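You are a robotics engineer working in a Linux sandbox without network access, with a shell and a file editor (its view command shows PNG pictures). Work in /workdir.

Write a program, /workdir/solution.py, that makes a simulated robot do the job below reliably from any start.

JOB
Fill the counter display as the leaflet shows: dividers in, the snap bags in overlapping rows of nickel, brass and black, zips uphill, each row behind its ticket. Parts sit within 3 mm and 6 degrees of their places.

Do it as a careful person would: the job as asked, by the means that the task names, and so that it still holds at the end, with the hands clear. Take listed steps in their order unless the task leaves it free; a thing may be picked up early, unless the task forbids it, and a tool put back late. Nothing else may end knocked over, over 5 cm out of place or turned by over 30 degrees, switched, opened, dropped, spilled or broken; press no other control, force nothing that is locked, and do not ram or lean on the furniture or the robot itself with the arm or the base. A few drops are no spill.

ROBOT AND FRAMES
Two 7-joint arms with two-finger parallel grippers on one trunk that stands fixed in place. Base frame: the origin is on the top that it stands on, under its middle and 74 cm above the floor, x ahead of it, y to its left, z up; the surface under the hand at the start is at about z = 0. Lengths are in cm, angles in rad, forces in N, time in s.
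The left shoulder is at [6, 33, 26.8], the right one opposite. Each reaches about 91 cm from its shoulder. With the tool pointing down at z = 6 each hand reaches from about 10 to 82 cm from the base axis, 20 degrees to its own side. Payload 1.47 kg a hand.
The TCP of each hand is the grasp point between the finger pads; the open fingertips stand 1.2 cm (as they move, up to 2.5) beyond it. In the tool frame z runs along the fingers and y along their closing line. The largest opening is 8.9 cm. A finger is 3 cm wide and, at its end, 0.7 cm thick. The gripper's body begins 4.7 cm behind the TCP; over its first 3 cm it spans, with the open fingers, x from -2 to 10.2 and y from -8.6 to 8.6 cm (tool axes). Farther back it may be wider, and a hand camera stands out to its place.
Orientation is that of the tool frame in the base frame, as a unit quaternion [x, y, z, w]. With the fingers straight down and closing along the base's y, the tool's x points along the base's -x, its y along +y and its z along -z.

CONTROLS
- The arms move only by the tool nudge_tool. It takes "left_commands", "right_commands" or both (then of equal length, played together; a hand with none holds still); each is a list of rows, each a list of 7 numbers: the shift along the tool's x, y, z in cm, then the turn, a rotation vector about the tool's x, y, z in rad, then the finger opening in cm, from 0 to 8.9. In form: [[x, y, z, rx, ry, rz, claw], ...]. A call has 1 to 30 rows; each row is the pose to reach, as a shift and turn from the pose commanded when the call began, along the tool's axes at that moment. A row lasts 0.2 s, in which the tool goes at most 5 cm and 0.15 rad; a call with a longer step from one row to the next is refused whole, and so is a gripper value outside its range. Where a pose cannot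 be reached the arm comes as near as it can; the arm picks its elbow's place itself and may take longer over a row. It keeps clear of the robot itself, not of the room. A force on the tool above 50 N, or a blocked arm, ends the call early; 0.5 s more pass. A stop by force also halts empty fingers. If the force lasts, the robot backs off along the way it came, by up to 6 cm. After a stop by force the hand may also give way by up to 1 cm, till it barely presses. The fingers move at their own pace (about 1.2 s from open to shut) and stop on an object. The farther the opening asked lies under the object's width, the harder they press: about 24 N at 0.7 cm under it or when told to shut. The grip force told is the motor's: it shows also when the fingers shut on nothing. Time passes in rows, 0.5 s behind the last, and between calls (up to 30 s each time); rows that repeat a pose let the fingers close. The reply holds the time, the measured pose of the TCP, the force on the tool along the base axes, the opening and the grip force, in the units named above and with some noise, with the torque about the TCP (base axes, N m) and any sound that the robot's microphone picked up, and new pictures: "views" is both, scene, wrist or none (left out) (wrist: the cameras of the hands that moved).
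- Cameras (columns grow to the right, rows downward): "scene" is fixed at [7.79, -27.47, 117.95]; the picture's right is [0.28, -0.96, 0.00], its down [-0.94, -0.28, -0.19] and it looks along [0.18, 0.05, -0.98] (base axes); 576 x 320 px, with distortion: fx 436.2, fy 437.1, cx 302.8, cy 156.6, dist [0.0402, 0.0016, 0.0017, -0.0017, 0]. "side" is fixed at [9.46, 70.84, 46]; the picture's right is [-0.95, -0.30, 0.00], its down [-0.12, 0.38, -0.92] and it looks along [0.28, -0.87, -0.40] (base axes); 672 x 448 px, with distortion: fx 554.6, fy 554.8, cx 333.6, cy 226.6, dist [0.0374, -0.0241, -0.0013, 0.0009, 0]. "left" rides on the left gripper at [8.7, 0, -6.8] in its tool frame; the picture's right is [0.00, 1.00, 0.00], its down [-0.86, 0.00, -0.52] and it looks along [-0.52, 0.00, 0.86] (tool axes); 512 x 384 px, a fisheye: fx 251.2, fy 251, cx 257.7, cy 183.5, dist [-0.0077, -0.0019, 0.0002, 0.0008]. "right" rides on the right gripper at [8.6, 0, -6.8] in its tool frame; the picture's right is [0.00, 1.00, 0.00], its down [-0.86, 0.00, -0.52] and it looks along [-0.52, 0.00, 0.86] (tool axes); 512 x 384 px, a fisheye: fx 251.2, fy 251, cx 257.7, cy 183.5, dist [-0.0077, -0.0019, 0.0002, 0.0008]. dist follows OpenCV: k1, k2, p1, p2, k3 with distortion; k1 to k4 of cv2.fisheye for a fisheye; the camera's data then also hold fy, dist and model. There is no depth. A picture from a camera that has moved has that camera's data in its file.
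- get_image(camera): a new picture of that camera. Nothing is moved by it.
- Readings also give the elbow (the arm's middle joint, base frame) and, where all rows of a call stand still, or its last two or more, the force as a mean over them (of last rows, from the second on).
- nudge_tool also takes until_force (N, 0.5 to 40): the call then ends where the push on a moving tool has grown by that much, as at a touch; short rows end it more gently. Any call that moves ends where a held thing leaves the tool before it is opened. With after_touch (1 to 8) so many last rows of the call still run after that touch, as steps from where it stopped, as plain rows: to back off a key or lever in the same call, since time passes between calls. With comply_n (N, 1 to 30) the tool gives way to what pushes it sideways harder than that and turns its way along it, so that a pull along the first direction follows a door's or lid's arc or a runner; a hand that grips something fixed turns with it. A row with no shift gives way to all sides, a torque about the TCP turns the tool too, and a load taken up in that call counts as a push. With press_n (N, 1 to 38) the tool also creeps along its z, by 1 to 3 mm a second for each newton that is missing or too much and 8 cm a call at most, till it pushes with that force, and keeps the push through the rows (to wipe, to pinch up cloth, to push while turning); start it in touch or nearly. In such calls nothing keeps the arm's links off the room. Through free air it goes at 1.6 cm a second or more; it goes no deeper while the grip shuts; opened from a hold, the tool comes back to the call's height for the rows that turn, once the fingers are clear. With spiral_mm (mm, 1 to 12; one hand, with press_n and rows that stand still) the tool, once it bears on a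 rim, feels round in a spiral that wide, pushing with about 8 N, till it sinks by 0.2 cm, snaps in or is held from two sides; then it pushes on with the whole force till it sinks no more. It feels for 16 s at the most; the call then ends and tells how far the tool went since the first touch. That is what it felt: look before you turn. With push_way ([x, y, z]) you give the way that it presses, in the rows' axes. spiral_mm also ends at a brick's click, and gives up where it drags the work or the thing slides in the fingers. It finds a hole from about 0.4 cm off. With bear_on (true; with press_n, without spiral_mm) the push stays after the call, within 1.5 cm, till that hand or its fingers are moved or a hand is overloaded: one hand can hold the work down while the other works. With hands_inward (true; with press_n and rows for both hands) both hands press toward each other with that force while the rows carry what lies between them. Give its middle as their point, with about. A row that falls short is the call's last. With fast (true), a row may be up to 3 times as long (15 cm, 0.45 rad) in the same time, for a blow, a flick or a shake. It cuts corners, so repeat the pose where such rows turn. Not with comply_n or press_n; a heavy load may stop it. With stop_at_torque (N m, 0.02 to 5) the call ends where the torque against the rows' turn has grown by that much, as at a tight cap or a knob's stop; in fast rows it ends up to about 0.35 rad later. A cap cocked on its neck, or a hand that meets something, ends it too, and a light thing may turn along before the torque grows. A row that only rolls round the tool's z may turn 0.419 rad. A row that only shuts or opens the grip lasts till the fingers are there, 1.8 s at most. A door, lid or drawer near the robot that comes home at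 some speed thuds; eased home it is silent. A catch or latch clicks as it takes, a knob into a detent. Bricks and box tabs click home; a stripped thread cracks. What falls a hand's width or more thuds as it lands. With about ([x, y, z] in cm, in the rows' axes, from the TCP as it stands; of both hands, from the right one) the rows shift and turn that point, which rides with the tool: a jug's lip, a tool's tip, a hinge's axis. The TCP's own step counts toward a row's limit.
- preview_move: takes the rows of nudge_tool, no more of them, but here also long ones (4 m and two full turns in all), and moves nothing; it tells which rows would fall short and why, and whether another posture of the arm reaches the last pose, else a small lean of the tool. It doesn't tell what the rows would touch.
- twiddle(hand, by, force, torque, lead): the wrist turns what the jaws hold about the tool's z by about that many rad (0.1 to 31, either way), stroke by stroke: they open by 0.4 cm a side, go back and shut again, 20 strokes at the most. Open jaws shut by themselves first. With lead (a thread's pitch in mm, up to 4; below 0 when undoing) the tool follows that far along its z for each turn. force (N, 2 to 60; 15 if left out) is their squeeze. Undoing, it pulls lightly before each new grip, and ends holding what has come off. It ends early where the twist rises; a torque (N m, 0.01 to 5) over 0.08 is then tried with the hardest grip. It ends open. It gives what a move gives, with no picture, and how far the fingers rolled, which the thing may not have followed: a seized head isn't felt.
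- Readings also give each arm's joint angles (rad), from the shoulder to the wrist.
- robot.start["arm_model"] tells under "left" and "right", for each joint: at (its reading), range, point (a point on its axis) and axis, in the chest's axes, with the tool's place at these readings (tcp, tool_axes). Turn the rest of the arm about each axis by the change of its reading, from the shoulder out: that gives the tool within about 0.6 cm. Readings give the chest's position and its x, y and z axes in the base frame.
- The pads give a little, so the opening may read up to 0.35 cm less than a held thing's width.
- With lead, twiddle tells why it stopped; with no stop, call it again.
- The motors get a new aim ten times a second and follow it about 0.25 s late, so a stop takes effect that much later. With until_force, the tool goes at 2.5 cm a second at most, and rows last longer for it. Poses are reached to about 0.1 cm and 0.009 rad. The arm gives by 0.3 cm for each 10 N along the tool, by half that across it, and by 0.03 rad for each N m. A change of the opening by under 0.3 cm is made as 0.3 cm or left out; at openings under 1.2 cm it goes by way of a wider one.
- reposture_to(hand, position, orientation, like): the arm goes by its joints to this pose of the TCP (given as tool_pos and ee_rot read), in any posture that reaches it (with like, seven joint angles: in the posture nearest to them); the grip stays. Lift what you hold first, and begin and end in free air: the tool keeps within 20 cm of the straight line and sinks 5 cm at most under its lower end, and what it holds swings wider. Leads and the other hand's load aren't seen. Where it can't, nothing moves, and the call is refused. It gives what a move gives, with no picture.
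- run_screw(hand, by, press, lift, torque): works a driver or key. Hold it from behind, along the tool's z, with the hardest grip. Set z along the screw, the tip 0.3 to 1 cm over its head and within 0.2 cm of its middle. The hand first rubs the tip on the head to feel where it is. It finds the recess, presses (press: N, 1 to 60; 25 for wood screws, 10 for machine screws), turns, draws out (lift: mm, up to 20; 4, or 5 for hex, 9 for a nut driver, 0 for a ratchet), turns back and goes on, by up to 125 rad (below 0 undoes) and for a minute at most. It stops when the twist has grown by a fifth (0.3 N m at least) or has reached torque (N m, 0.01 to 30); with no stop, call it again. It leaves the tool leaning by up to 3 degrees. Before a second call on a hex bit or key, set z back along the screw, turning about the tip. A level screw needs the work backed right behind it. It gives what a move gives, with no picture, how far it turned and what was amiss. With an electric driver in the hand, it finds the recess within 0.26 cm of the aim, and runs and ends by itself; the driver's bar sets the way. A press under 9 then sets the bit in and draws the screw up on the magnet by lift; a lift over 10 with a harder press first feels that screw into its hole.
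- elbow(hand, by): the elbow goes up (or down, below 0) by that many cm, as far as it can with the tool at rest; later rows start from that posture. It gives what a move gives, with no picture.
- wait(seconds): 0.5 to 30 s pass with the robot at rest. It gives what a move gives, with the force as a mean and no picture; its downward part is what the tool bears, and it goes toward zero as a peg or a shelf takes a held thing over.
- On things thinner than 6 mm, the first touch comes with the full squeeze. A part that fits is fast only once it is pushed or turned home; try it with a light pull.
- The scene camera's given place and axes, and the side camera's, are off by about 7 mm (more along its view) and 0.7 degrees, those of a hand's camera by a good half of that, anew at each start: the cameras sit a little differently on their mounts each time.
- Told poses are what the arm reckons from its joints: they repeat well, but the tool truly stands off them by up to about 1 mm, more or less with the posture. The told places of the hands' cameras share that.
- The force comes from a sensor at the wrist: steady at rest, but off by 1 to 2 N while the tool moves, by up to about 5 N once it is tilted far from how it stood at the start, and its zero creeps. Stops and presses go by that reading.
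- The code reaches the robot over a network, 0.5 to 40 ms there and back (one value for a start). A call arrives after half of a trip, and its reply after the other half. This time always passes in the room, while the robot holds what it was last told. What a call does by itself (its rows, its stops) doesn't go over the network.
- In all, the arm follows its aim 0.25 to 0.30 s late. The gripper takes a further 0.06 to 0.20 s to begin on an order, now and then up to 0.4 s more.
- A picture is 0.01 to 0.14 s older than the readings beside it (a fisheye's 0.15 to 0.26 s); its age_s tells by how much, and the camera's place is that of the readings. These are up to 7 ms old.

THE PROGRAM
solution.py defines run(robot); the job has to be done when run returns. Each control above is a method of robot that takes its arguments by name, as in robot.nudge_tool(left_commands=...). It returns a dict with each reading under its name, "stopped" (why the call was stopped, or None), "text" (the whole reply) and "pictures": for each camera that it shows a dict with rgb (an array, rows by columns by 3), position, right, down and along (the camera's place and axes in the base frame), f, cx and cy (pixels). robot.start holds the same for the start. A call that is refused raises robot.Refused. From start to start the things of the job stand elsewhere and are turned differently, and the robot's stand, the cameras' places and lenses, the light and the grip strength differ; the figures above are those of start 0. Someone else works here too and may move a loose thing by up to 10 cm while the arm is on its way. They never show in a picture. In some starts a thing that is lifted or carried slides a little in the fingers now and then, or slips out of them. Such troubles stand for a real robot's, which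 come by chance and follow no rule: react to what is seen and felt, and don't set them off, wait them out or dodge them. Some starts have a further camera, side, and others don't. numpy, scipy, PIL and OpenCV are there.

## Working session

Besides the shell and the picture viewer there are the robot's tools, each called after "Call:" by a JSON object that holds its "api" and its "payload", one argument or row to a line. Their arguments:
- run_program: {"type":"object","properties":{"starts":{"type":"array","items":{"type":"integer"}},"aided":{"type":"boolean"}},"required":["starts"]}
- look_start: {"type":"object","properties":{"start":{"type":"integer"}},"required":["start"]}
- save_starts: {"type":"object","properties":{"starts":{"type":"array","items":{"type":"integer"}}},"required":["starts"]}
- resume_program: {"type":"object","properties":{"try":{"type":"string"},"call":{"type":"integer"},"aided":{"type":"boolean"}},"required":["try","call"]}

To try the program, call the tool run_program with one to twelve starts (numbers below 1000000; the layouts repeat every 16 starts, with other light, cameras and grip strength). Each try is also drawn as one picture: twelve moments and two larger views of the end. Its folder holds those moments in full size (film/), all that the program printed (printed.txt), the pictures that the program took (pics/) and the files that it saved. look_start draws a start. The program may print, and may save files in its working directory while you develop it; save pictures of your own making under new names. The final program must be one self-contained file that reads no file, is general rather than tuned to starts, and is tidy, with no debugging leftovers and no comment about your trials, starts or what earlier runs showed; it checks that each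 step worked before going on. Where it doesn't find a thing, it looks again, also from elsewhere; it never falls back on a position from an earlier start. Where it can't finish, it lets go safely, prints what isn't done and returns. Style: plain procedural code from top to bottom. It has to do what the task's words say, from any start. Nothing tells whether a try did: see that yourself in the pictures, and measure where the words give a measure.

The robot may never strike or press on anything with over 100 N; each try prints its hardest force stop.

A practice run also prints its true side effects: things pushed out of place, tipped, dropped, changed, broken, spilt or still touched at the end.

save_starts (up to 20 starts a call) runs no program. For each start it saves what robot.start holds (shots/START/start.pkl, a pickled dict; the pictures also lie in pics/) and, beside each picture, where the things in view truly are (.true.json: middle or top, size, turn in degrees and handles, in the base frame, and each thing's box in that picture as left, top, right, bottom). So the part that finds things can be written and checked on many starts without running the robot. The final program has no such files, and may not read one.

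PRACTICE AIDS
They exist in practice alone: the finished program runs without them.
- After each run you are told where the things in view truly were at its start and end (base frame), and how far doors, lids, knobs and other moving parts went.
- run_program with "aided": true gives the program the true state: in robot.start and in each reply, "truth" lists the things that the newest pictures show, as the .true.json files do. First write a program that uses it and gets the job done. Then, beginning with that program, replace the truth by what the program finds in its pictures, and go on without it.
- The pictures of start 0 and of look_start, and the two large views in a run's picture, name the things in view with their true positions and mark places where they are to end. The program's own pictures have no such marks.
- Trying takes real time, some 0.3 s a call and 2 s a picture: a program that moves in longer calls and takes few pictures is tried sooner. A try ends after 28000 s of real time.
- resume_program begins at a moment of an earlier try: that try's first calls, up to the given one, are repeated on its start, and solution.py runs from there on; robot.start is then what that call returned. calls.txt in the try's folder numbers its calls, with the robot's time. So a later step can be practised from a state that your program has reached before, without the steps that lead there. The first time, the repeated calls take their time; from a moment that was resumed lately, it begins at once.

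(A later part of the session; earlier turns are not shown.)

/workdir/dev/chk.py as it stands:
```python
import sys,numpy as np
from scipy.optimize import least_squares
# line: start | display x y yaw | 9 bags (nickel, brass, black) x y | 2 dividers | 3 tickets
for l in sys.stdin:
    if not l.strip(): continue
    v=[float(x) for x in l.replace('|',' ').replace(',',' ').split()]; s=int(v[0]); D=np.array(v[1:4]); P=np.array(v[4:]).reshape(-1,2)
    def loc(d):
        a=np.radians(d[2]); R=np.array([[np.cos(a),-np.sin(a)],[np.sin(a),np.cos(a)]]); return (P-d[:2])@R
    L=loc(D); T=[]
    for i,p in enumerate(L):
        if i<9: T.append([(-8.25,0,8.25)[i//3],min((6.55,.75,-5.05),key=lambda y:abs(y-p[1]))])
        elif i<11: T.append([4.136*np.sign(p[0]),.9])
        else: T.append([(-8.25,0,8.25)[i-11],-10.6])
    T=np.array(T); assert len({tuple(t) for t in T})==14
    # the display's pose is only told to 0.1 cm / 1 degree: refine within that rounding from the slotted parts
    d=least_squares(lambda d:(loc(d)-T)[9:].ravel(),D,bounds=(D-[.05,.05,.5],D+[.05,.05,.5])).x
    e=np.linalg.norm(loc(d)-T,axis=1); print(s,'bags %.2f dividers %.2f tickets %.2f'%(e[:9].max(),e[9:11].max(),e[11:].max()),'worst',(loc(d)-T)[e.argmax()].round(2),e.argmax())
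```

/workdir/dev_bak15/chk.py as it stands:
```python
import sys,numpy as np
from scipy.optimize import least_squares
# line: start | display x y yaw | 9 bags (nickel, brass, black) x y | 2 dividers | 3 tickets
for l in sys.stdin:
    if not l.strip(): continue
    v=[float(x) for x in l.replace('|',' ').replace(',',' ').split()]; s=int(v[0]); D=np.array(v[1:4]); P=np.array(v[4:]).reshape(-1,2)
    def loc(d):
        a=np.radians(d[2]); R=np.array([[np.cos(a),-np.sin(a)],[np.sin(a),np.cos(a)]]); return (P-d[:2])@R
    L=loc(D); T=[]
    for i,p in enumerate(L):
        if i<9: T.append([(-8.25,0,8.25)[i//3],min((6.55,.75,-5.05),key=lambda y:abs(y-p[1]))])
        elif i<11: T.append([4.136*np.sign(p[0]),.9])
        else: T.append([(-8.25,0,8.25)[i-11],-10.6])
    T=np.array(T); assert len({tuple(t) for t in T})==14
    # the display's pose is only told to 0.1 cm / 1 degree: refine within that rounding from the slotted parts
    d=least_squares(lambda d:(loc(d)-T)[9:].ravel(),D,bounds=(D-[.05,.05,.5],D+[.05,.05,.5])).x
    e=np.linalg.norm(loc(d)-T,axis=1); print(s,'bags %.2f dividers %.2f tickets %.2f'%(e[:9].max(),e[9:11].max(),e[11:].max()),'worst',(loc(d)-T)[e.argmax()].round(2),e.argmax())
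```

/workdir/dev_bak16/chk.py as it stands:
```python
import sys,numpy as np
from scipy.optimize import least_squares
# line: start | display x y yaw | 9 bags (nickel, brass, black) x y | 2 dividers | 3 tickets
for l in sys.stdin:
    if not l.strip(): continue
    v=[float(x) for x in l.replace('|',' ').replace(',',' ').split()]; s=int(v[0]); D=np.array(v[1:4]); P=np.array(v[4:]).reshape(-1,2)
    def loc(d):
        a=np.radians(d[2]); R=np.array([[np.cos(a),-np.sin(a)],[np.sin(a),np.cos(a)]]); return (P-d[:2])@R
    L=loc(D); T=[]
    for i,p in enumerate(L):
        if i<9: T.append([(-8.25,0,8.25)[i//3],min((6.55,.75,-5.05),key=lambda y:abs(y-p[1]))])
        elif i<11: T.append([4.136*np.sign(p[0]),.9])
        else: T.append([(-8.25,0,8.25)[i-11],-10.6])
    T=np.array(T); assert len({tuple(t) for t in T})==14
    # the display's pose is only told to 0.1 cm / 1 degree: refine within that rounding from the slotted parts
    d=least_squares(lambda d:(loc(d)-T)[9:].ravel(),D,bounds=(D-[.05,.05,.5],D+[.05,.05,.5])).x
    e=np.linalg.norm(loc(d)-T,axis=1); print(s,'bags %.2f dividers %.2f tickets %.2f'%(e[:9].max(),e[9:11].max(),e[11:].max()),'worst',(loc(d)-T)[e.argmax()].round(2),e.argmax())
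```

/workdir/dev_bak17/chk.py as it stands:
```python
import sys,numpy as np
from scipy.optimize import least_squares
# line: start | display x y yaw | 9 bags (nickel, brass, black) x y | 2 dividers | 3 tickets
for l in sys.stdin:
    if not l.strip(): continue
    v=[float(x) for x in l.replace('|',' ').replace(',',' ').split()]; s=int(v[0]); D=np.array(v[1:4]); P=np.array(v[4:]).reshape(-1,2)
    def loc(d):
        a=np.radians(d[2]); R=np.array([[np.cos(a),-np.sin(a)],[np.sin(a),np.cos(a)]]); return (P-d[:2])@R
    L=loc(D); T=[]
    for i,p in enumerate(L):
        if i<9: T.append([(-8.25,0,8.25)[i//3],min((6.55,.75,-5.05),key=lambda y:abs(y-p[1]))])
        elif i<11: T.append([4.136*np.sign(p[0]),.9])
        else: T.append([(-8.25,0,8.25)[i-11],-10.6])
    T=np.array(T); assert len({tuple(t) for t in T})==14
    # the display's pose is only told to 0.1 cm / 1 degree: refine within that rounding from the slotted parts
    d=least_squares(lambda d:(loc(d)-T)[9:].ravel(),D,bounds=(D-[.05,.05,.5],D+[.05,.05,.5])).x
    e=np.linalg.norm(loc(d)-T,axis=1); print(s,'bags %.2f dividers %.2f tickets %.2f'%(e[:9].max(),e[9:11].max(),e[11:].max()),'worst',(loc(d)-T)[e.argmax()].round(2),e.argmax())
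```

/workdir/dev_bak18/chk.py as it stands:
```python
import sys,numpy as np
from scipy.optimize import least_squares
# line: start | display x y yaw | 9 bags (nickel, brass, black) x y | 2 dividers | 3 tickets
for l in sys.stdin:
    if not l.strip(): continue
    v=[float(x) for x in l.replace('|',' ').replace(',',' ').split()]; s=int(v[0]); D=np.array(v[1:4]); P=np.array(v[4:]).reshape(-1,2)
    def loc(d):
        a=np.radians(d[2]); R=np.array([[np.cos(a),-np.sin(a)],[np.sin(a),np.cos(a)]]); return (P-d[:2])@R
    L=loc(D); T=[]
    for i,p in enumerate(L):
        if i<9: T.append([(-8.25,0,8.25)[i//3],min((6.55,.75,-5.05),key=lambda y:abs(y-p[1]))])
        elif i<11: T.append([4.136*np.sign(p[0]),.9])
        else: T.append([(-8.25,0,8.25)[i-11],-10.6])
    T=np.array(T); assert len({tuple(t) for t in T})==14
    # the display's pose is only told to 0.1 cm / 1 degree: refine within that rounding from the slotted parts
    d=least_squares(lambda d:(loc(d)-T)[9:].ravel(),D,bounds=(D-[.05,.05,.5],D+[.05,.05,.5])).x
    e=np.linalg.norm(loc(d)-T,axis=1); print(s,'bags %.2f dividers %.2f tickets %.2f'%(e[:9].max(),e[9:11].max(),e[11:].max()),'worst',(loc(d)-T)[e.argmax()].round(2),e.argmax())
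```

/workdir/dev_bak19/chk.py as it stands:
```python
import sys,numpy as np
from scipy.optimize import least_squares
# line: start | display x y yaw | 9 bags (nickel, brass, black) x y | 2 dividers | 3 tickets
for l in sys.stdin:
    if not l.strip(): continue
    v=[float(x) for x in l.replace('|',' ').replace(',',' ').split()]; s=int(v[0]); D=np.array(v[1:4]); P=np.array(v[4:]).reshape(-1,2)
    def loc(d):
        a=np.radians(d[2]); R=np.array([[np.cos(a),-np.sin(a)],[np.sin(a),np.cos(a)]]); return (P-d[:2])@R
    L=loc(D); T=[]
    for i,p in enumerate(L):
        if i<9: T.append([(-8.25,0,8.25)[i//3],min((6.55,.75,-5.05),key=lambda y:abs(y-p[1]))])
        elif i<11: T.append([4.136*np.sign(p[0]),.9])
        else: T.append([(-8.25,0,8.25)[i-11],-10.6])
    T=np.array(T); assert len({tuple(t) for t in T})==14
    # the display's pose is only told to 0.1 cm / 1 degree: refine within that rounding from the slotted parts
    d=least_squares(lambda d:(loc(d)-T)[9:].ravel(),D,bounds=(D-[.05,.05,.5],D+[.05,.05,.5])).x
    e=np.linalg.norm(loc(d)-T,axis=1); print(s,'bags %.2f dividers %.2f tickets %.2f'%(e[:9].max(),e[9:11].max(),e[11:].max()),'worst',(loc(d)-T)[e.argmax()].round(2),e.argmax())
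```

Call:
{"api": "run_program", "payload": {
  "starts": [296,312,307,285]
}}

```text
start 296: the program ran to its end; ended at 608 s after 470 calls; force stops 0; side effects: none; picture: runs/063_start296/film.png
truly, at the start (base frame, cm): counter display middle [36.7, -20.9, 2.3], turned -91.0 degrees; nickel snap bag middle [18.3, -1.3, 0.9], turned -85.0 degrees; nickel snap bag middle [40.8, 8.6, 0.9], turned -74.0 degrees; nickel snap bag middle [18.6, -57.1, 0.9], turned -85.0 degrees; brass snap bag middle [14.1, 18.1, 0.9], turned -65.0 degrees; brass snap bag middle [37.5, -2.7, 0.9], turned -85.0 degrees; brass snap bag middle [17.8, -30.7, 0.9], turned -91.0 degrees; black snap bag middle [25.5, 10.3, 0.9], turned -96.0 degrees; black snap bag middle [43.3, 19.3, 0.9], turned -114.0 degrees; black snap bag middle [24.4, -48.3, 0.9], turned -117.0 degrees; row divider middle [43.3, -49.6, 2.7], turned -23.0 degrees; row divider middle [46.7, -51.0, 2.7], turned -23.0 degrees; nickel ticket middle [33.5, -55.8, 2.2], turned -90.0 degrees; brass ticket middle [33.5, -40.2, 2.2], turned -90.0 degrees; black ticket middle [33.5, -48.0, 2.2], turned -90.0 degrees; white snap cap middle [27.8, -72.6, 0.9], turned -90.0 degrees
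truly, at the end (base frame, cm): counter display middle [36.7, -20.9, 2.3], turned -91.0 degrees; nickel snap bag middle [31.8, -12.5, 3.2], turned -91.0 degrees; nickel snap bag middle [43.4, -12.8, 3.2], turned -91.0 degrees; nickel snap bag middle [37.7, -12.6, 3.2], turned -91.0 degrees; brass snap bag middle [37.5, -20.9, 3.2], turned -91.0 degrees; brass snap bag middle [43.3, -21.0, 3.2], turned -91.0 degrees; brass snap bag middle [31.7, -20.7, 3.2], turned -91.0 degrees; black snap bag middle [37.3, -29.1, 3.2], turned -91.0 degrees; black snap bag middle [31.5, -29.0, 3.2], turned -91.0 degrees; black snap bag middle [43.1, -29.2, 3.2], turned -91.0 degrees; row divider middle [37.6, -25.0, 2.9], turned 89.0 degrees; row divider middle [37.7, -16.8, 2.9], turned 89.0 degrees; nickel ticket middle [26.4, -12.4, 2.4], turned -91.0 degrees; brass ticket middle [26.2, -20.7, 2.4], turned -91.0 degrees; black ticket middle [26.1, -28.9, 2.4], turned -91.0 degrees; cloth fence middle [14.5, 83.0, 0.5], turned -90.0 degrees

start 312: the program ran to its end; ended at 705 s after 512 calls; force stops 0; side effects: none; picture: runs/063_start312/film.png
truly, at the start (base frame, cm): counter display middle [36.7, -20.9, 2.3], turned -91.0 degrees; nickel snap bag middle [18.3, -1.3, 0.9], turned -85.0 degrees; nickel snap bag middle [40.8, 8.6, 0.9], turned -74.0 degrees; nickel snap bag middle [18.6, -57.1, 0.9], turned -85.0 degrees; brass snap bag middle [14.1, 18.1, 0.9], turned -65.0 degrees; brass snap bag middle [37.5, -2.7, 0.9], turned -85.0 degrees; brass snap bag middle [17.8, -30.7, 0.9], turned -91.0 degrees; black snap bag middle [25.5, 10.3, 0.9], turned -96.0 degrees; black snap bag middle [43.3, 19.3, 0.9], turned -114.0 degrees;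 black snap bag middle [24.4, -48.3, 0.9], turned -117.0 degrees; row divider middle [43.3, -49.6, 2.7], turned -23.0 degrees; row divider middle [46.7, -51.0, 2.7], turned -23.0 degrees; nickel ticket middle [33.5, -55.8, 2.2], turned -90.0 degrees; brass ticket middle [33.5, -40.2, 2.2], turned -90.0 degrees; black ticket middle [33.5, -48.0, 2.2], turned -90.0 degrees; white snap cap middle [27.8, -72.6, 0.9], turned -90.0 degrees
truly, at the end (base frame, cm): counter display middle [36.8, -21.0, 2.3], turned -91.0 degrees; nickel snap bag middle [37.7, -12.7, 3.2], turned -91.0 degrees; nickel snap bag middle [43.5, -12.8, 3.2], turned -91.0 degrees; nickel snap bag middle [31.9, -12.6, 3.2], turned -91.0 degrees; brass snap bag middle [37.6, -21.0, 3.2], turned -91.0 degrees; brass snap bag middle [43.4, -21.1, 3.2], turned -91.0 degrees; brass snap bag middle [31.8, -21.0, 3.2], turned -91.0 degrees; black snap bag middle [43.3, -29.2, 3.2], turned -91.0 degrees; black snap bag middle [37.5, -29.1, 3.2], turned -91.0 degrees; black snap bag middle [31.7, -29.1, 3.2], turned -91.0 degrees; row divider middle [37.6, -25.1, 2.9], turned 89.0 degrees; row divider middle [37.8, -16.9, 2.9], turned 89.0 degrees; nickel ticket middle [26.5, -12.6, 2.4], turned -91.0 degrees; brass ticket middle [26.3, -20.8, 2.4], turned -91.0 degrees; black ticket middle [26.2, -29.0, 2.4], turned -91.0 degrees; white snap cap middle [27.8, -72.6, 0.9], turned -90.0 degrees

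start 307: the program ran to its end; ended at 822 s after 597 calls; force stops 0; side effects: none; picture: runs/063_start307/film.png
truly, at the start (base frame, cm): counter display middle [27.7, 55.5, 2.3], turned -99.0 degrees; nickel snap bag middle [19.0, 75.0, 0.9], turned -78.0 degrees; nickel snap bag middle [33.1, 82.4, 0.9], turned -85.0 degrees; nickel snap bag middle [5.1, 20.9, 0.9], turned 91.0 degrees; brass snap bag middle [11.8, 93.4, 0.9], turned -132.0 degrees; brass snap bag middle [34.1, 74.3, 0.9], turned -97.0 degrees; brass snap bag middle [19.8, 35.7, 0.9], turned -95.0 degrees; black snap bag middle [15.1, 83.0, 0.9], turned -94.0 degrees; black snap bag middle [41.9, 91.4, 0.9], turned 102.0 degrees; black snap bag middle [18.0, 26.2, 0.9], turned -106.0 degrees; row divider middle [35.4, 25.5, 2.7], turned 7.0 degrees; row divider middle [39.0, 26.0, 2.7], turned 7.0 degrees; nickel ticket middle [28.5, 19.2, 2.2], turned -90.0 degrees; brass ticket middle [28.5, 34.8, 2.2], turned -90.0 degrees; black ticket middle [28.5, 27.0, 2.2], turned -90.0 degrees; blue snap cap middle [33.2, 7.6, 0.9], turned -90.0 degrees
truly, at the end (base frame, cm): counter display middle [27.8, 55.5, 2.3], turned -99.0 degrees; nickel snap bag middle [29.9, 63.7, 3.2], turned -99.0 degrees; nickel snap bag middle [35.6, 62.6, 3.2], turned -99.0 degrees; nickel snap bag middle [24.1, 64.4, 3.2], turned -99.0 degrees; brass snap bag middle [34.3, 54.5, 3.2], turned -99.0 degrees; brass snap bag middle [28.5, 55.5, 3.2], turned -99.0 degrees; brass snap bag middle [22.8, 56.4, 3.2], turned -99.0 degrees; black snap bag middle [27.2, 47.2, 3.2], turned -99.0 degrees; black snap bag middle [32.9, 46.4, 3.2], turned -99.0 degrees; black snap bag middle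 [21.5, 48.2, 3.2], turned -99.0 degrees; row divider middle [29.3, 59.4, 2.9], turned 81.0 degrees; row divider middle [28.1, 51.3, 2.9], turned 81.0 degrees; nickel ticket middle [18.8, 65.3, 2.4], turned -99.0 degrees; brass ticket middle [17.5, 57.2, 2.4], turned -99.0 degrees; black ticket middle [16.1, 49.1, 2.4], turned -99.0 degrees

start 285: the program ran to its end; ended at 586 s after 433 calls; force stops 0; side effects: none; picture: runs/063_start285/film.png
truly, at the start (base frame, cm): counter display middle [26.7, -21.3, 2.3], turned -95.0 degrees; nickel snap bag middle [22.8, -1.0, 0.9], turned -108.0 degrees; nickel snap bag middle [44.9, 9.7, 0.9], turned -84.0 degrees; nickel snap bag middle [13.3, -57.6, 0.9], turned -110.0 degrees; brass snap bag middle [23.8, 17.5, 0.9], turned -121.0 degrees; brass snap bag middle [34.4, 2.2, 0.9], turned 173.0 degrees; brass snap bag middle [20.5, -39.5, 0.9], turned -82.0 degrees; black snap bag middle [11.0, 5.5, 0.9], turned -76.0 degrees; black snap bag middle [40.2, 17.8, 0.9], turned -90.0 degrees; black snap bag middle [20.2, -47.6, 0.9], turned -86.0 degrees; row divider middle [40.7, -49.1, 2.7], turned -5.0 degrees; row divider middle [44.3, -49.4, 2.7], turned -5.0 degrees; nickel ticket middle [33.5, -55.8, 2.2], turned -90.0 degrees; brass ticket middle [33.5, -40.2, 2.2], turned -90.0 degrees; black ticket middle [33.5, -48.0, 2.2], turned -90.0 degrees; white snap cap middle [27.8, -72.6, 0.9], turned -90.0 degrees
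truly, at the end (base frame, cm): counter display middle [26.4, -21.4, 2.3], turned -94.0 degrees; nickel snap bag middle [27.8, -13.3, 3.2], turned -94.0 degrees; nickel snap bag middle [33.5, -13.7, 3.2], turned -94.0 degrees; nickel snap bag middle [22.0, -12.9, 3.2], turned -94.0 degrees; brass snap bag middle [27.2, -21.5, 3.2], turned -94.0 degrees; brass snap bag middle [32.9, -22.0, 3.2], turned -94.0 degrees; brass snap bag middle [21.4, -21.1, 3.2], turned -94.0 degrees; black snap bag middle [20.8, -29.3, 3.2], turned -94.0 degrees; black snap bag middle [32.3, -30.1, 3.2], turned -94.0 degrees; black snap bag middle [26.5, -29.7, 3.2], turned -94.0 degrees; row divider middle [27.0, -25.6, 2.9], turned 86.0 degrees; row divider middle [27.7, -17.5, 2.9], turned 86.0 degrees; nickel ticket middle [16.6, -12.5, 2.4], turned -94.0 degrees; brass ticket middle [15.9, -20.6, 2.4], turned -94.0 degrees; black ticket middle [15.3, -28.9, 2.4], turned -94.0 degrees; cloth fence middle [14.5, 83.0, 0.5], turned -90.0 degrees
```

```bash
cd /workdir; cat runs/063_start*/printed.txt; python dev/chk.py <<'E'
296 36.7 -20.9 -91|31.8 -12.5 43.4 -12.8 37.7 -12.6 37.5 -20.9 43.3 -21.0 31.7 -20.7 37.3 -29.1 31.5 -29.0 43.1 -29.2|37.6 -25.0 37.7 -16.8|26.4 -12.4 26.2 -20.7 26.1 -28.9
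312 36.8 -21.0 -91|37.7 -12.7 43.5 -12.8 31.9 -12.6 37.6 -21.0 43.4 -21.1 31.8 -21.0 43.3 -29.2 37.5 -29.1 31.7 -29.1|37.6 -25.1 37.8 -16.9|26.5 -12.6 26.3 -20.8 26.2 -29.0
307 27.8 55.5 -99|29.9 63.7 35.6 62.6 24.1 64.4 34.3 54.5 28.5 55.5 22.8 56.4 27.2 47.2 32.9 46.4 21.5 48.2|29.3 59.4 28.1 51.3|18.8 65.3 17.5 57.2 16.1 49.1
285 26.4 -21.4 -94|27.8 -13.3 33.5 -13.7 22.0 -12.9 27.2 -21.5 32.9 -22.0 21.4 -21.1 20.8 -29.3 32.3 -30.1 26.5 -29.7|27.0 -25.6 27.7 -17.5|16.6 -12.5 15.9 -20.6 15.3 -28.9
E
```

```text
296 bags 0.08 dividers 0.05 tickets 0.11 worst [-0.02  0.1 ] 13
312 bags 0.17 dividers 0.08 tickets 0.11 worst [-0.16  0.05] 6
307 bags 0.20 dividers 0.11 tickets 0.11 worst [-0.19 -0.06] 0
285 bags 0.11 dividers 0.11 tickets 0.12 worst [0.08 0.09] 11
```

View /workdir/runs/063_start296/film.png

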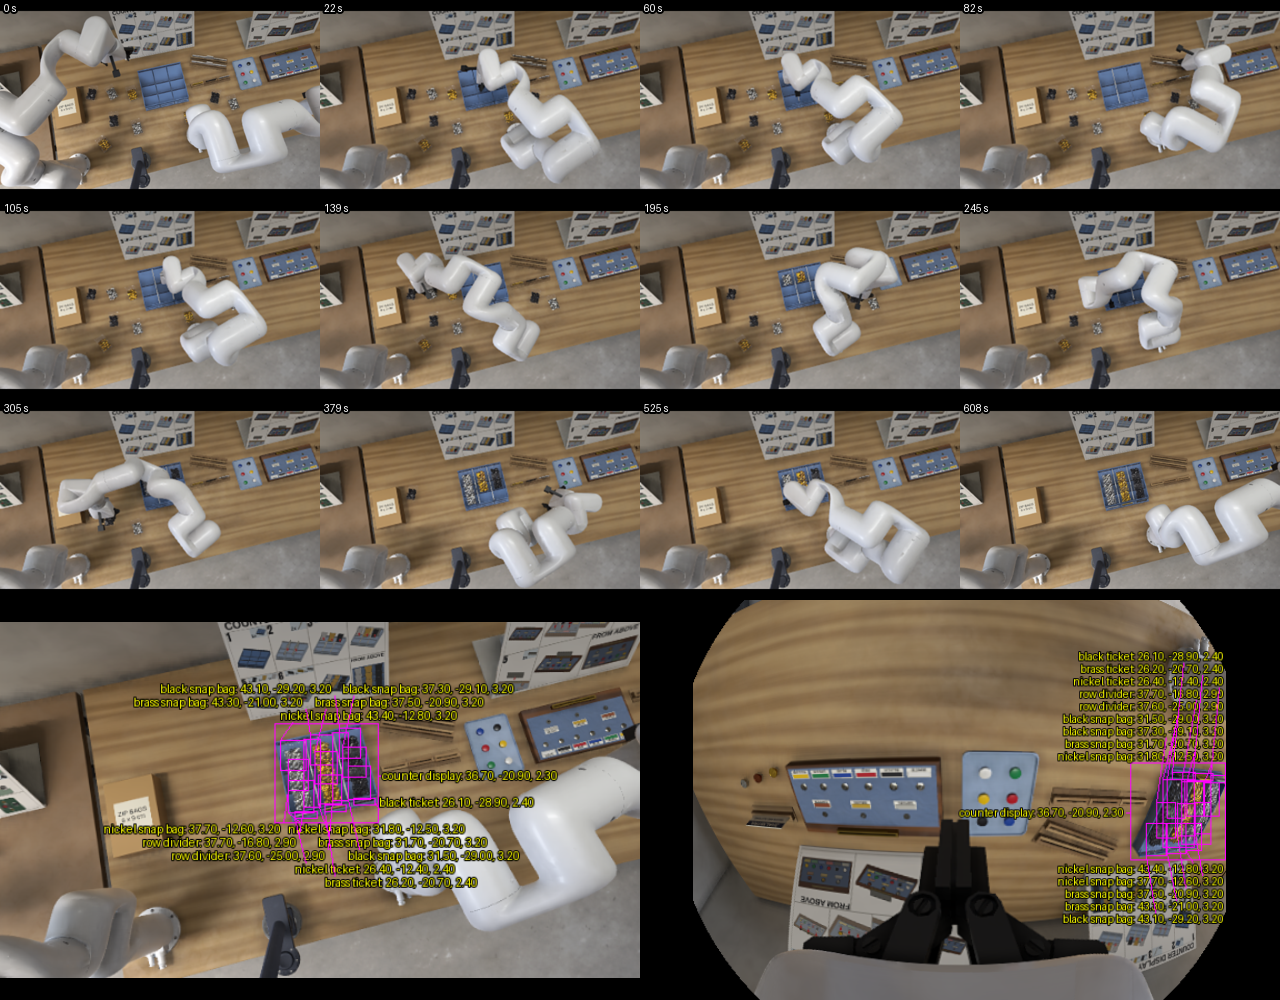

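```bash
cd /workdir; for d in runs/063_start*; do stat -c '%y %n' $d/solution.py $d/film.png $d/pics/001* ; done; uptime; ps aux --sort=-%cpu | head -4 | cut -c1-150
```

```text
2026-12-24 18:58:24.954766907 +0000 runs/063_start285/solution.py
1970-01-01 00:00:00.000000000 +0000 runs/063_start285/film.png
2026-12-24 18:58:28.543914696 +0000 runs/063_start296/solution.py
1970-01-01 00:00:00.000000000 +0000 runs/063_start296/film.png
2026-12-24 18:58:25.524796378 +0000 runs/063_start307/solution.py
1970-01-01 00:00:00.000000000 +0000 runs/063_start307/film.png
1970-01-01 00:00:00.000000000 +0000 runs/063_start307/pics/001_scene.json
1970-01-01 00:00:00.000000000 +0000 runs/063_start307/pics/001_scene.png
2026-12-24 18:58:24.547782815 +0000 runs/063_start312/solution.py
1970-01-01 00:00:00.000000000 +0000 runs/063_start312/film.png
 19:21:32 up 22:25,  0 users,  load average: 0.00, 0.06, 0.12
USER       PID %CPU %MEM    VSZ   RSS TTY      STAT START   TIME COMMAND
root      4281  0.6  0.0      0     0 ?        I    01:51   6:24 [kdamond.0]
root         1  0.5  0.3  69164 15444 ?        S<Ll Dec23   7:42 /process_api --firecracker-init --addr 0.0.0.0:2024 --max-ws-buffer-size 32768 --bloc
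stat: cannot statx 'runs/063_start285/pics/001*': No such file or directory
stat: cannot statx 'runs/063_start296/pics/001*': No such file or directory
stat: cannot statx 'runs/063_start312/pics/001*': No such file or directory
```

```bash
cd /workdir; stat -c '%y %n' runs/06[012]_start*/solution.py | sort | cut -c12-19,36-; for d in runs/06[123]_start*; do echo $d $(tail -1 $d/calls.txt | cut -c1-40); done
```

```text
17:11:22 runs/060_start250/solution.py
17:11:24 runs/060_start247/solution.py
17:11:24 runs/060_start256/solution.py
17:11:27 runs/060_start248/solution.py
17:11:54 runs/060_start246/solution.py
17:11:54 runs/060_start232/solution.py
17:11:54 runs/060_start251/solution.py
17:11:57 runs/060_start240/solution.py
17:12:27 runs/060_start245/solution.py
17:12:28 runs/060_start242/solution.py
17:12:31 runs/060_start244/solution.py
17:12:33 runs/060_start249/solution.py
17:46:01 runs/061_start258/solution.py
17:46:02 runs/061_start275/solution.py
17:46:04 runs/061_start252/solution.py
17:46:05 runs/061_start232/solution.py
17:46:37 runs/061_start254/solution.py
17:46:43 runs/061_start272/solution.py
17:46:44 runs/061_start266/solution.py
17:46:44 runs/061_start255/solution.py
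17:47:16 runs/061_start264/solution.py
17:47:22 runs/061_start257/solution.py
17:47:26 runs/061_start253/solution.py
17:47:27 runs/061_start260/solution.py
18:14:01 runs/062_start269/solution.py
18:14:01 runs/062_start291/solution.py
18:14:02 runs/062_start261/solution.py
18:14:02 runs/062_start270/solution.py
18:14:30 runs/062_start262/solution.py
18:14:31 runs/062_start265/solution.py
18:14:31 runs/062_start267/solution.py
18:14:32 runs/062_start273/solution.py
18:15:03 runs/062_start288/solution.py
18:15:03 runs/062_start263/solution.py
18:15:04 runs/062_start280/solution.py
18:15:05 runs/062_start274/solution.py
runs/061_start232 487 667.8 s reposture_to
runs/061_start252 658 932.6 s reposture_to
runs/061_start253 430 574.7 s reposture_to
runs/061_start254 433 600.5 s reposture_to
runs/061_start255 432 564.8 s reposture_to
runs/061_start257 429 562.4 s reposture_to
runs/061_start258 472 617.7 s reposture_to
runs/061_start260 466 624.5 s reposture_to
runs/061_start264 597 791.9 s reposture_to
runs/061_start266 466 630.9 s reposture_to
runs/061_start272 477 649.0 s reposture_to
runs/061_start275 463 650.6 s reposture_to
runs/062_start261 430 577.4 s reposture_to
runs/062_start262 527 739.5 s reposture_to
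runs/062_start263 467 657.9 s reposture_to
runs/062_start265 446 600.1 s reposture_to
runs/062_start267 975 1534.2 s reposture_to
runs/062_start269 511 751.4 s reposture_to
runs/062_start270 440 599.7 s reposture_to
runs/062_start273 456 619.1 s reposture_to
runs/062_start274 427 588.0 s reposture_to
runs/062_start280 604 810.5 s reposture_to
runs/062_start288 463 630.1 s reposture_to
runs/062_start291 507 736.9 s reposture_to
runs/063_start285 431 586.1 s reposture_to
runs/063_start296 466 608.0 s reposture_to
runs/063_start307 565 822.4 s reposture_to
runs/063_start312 502 704.9 s reposture_to
```

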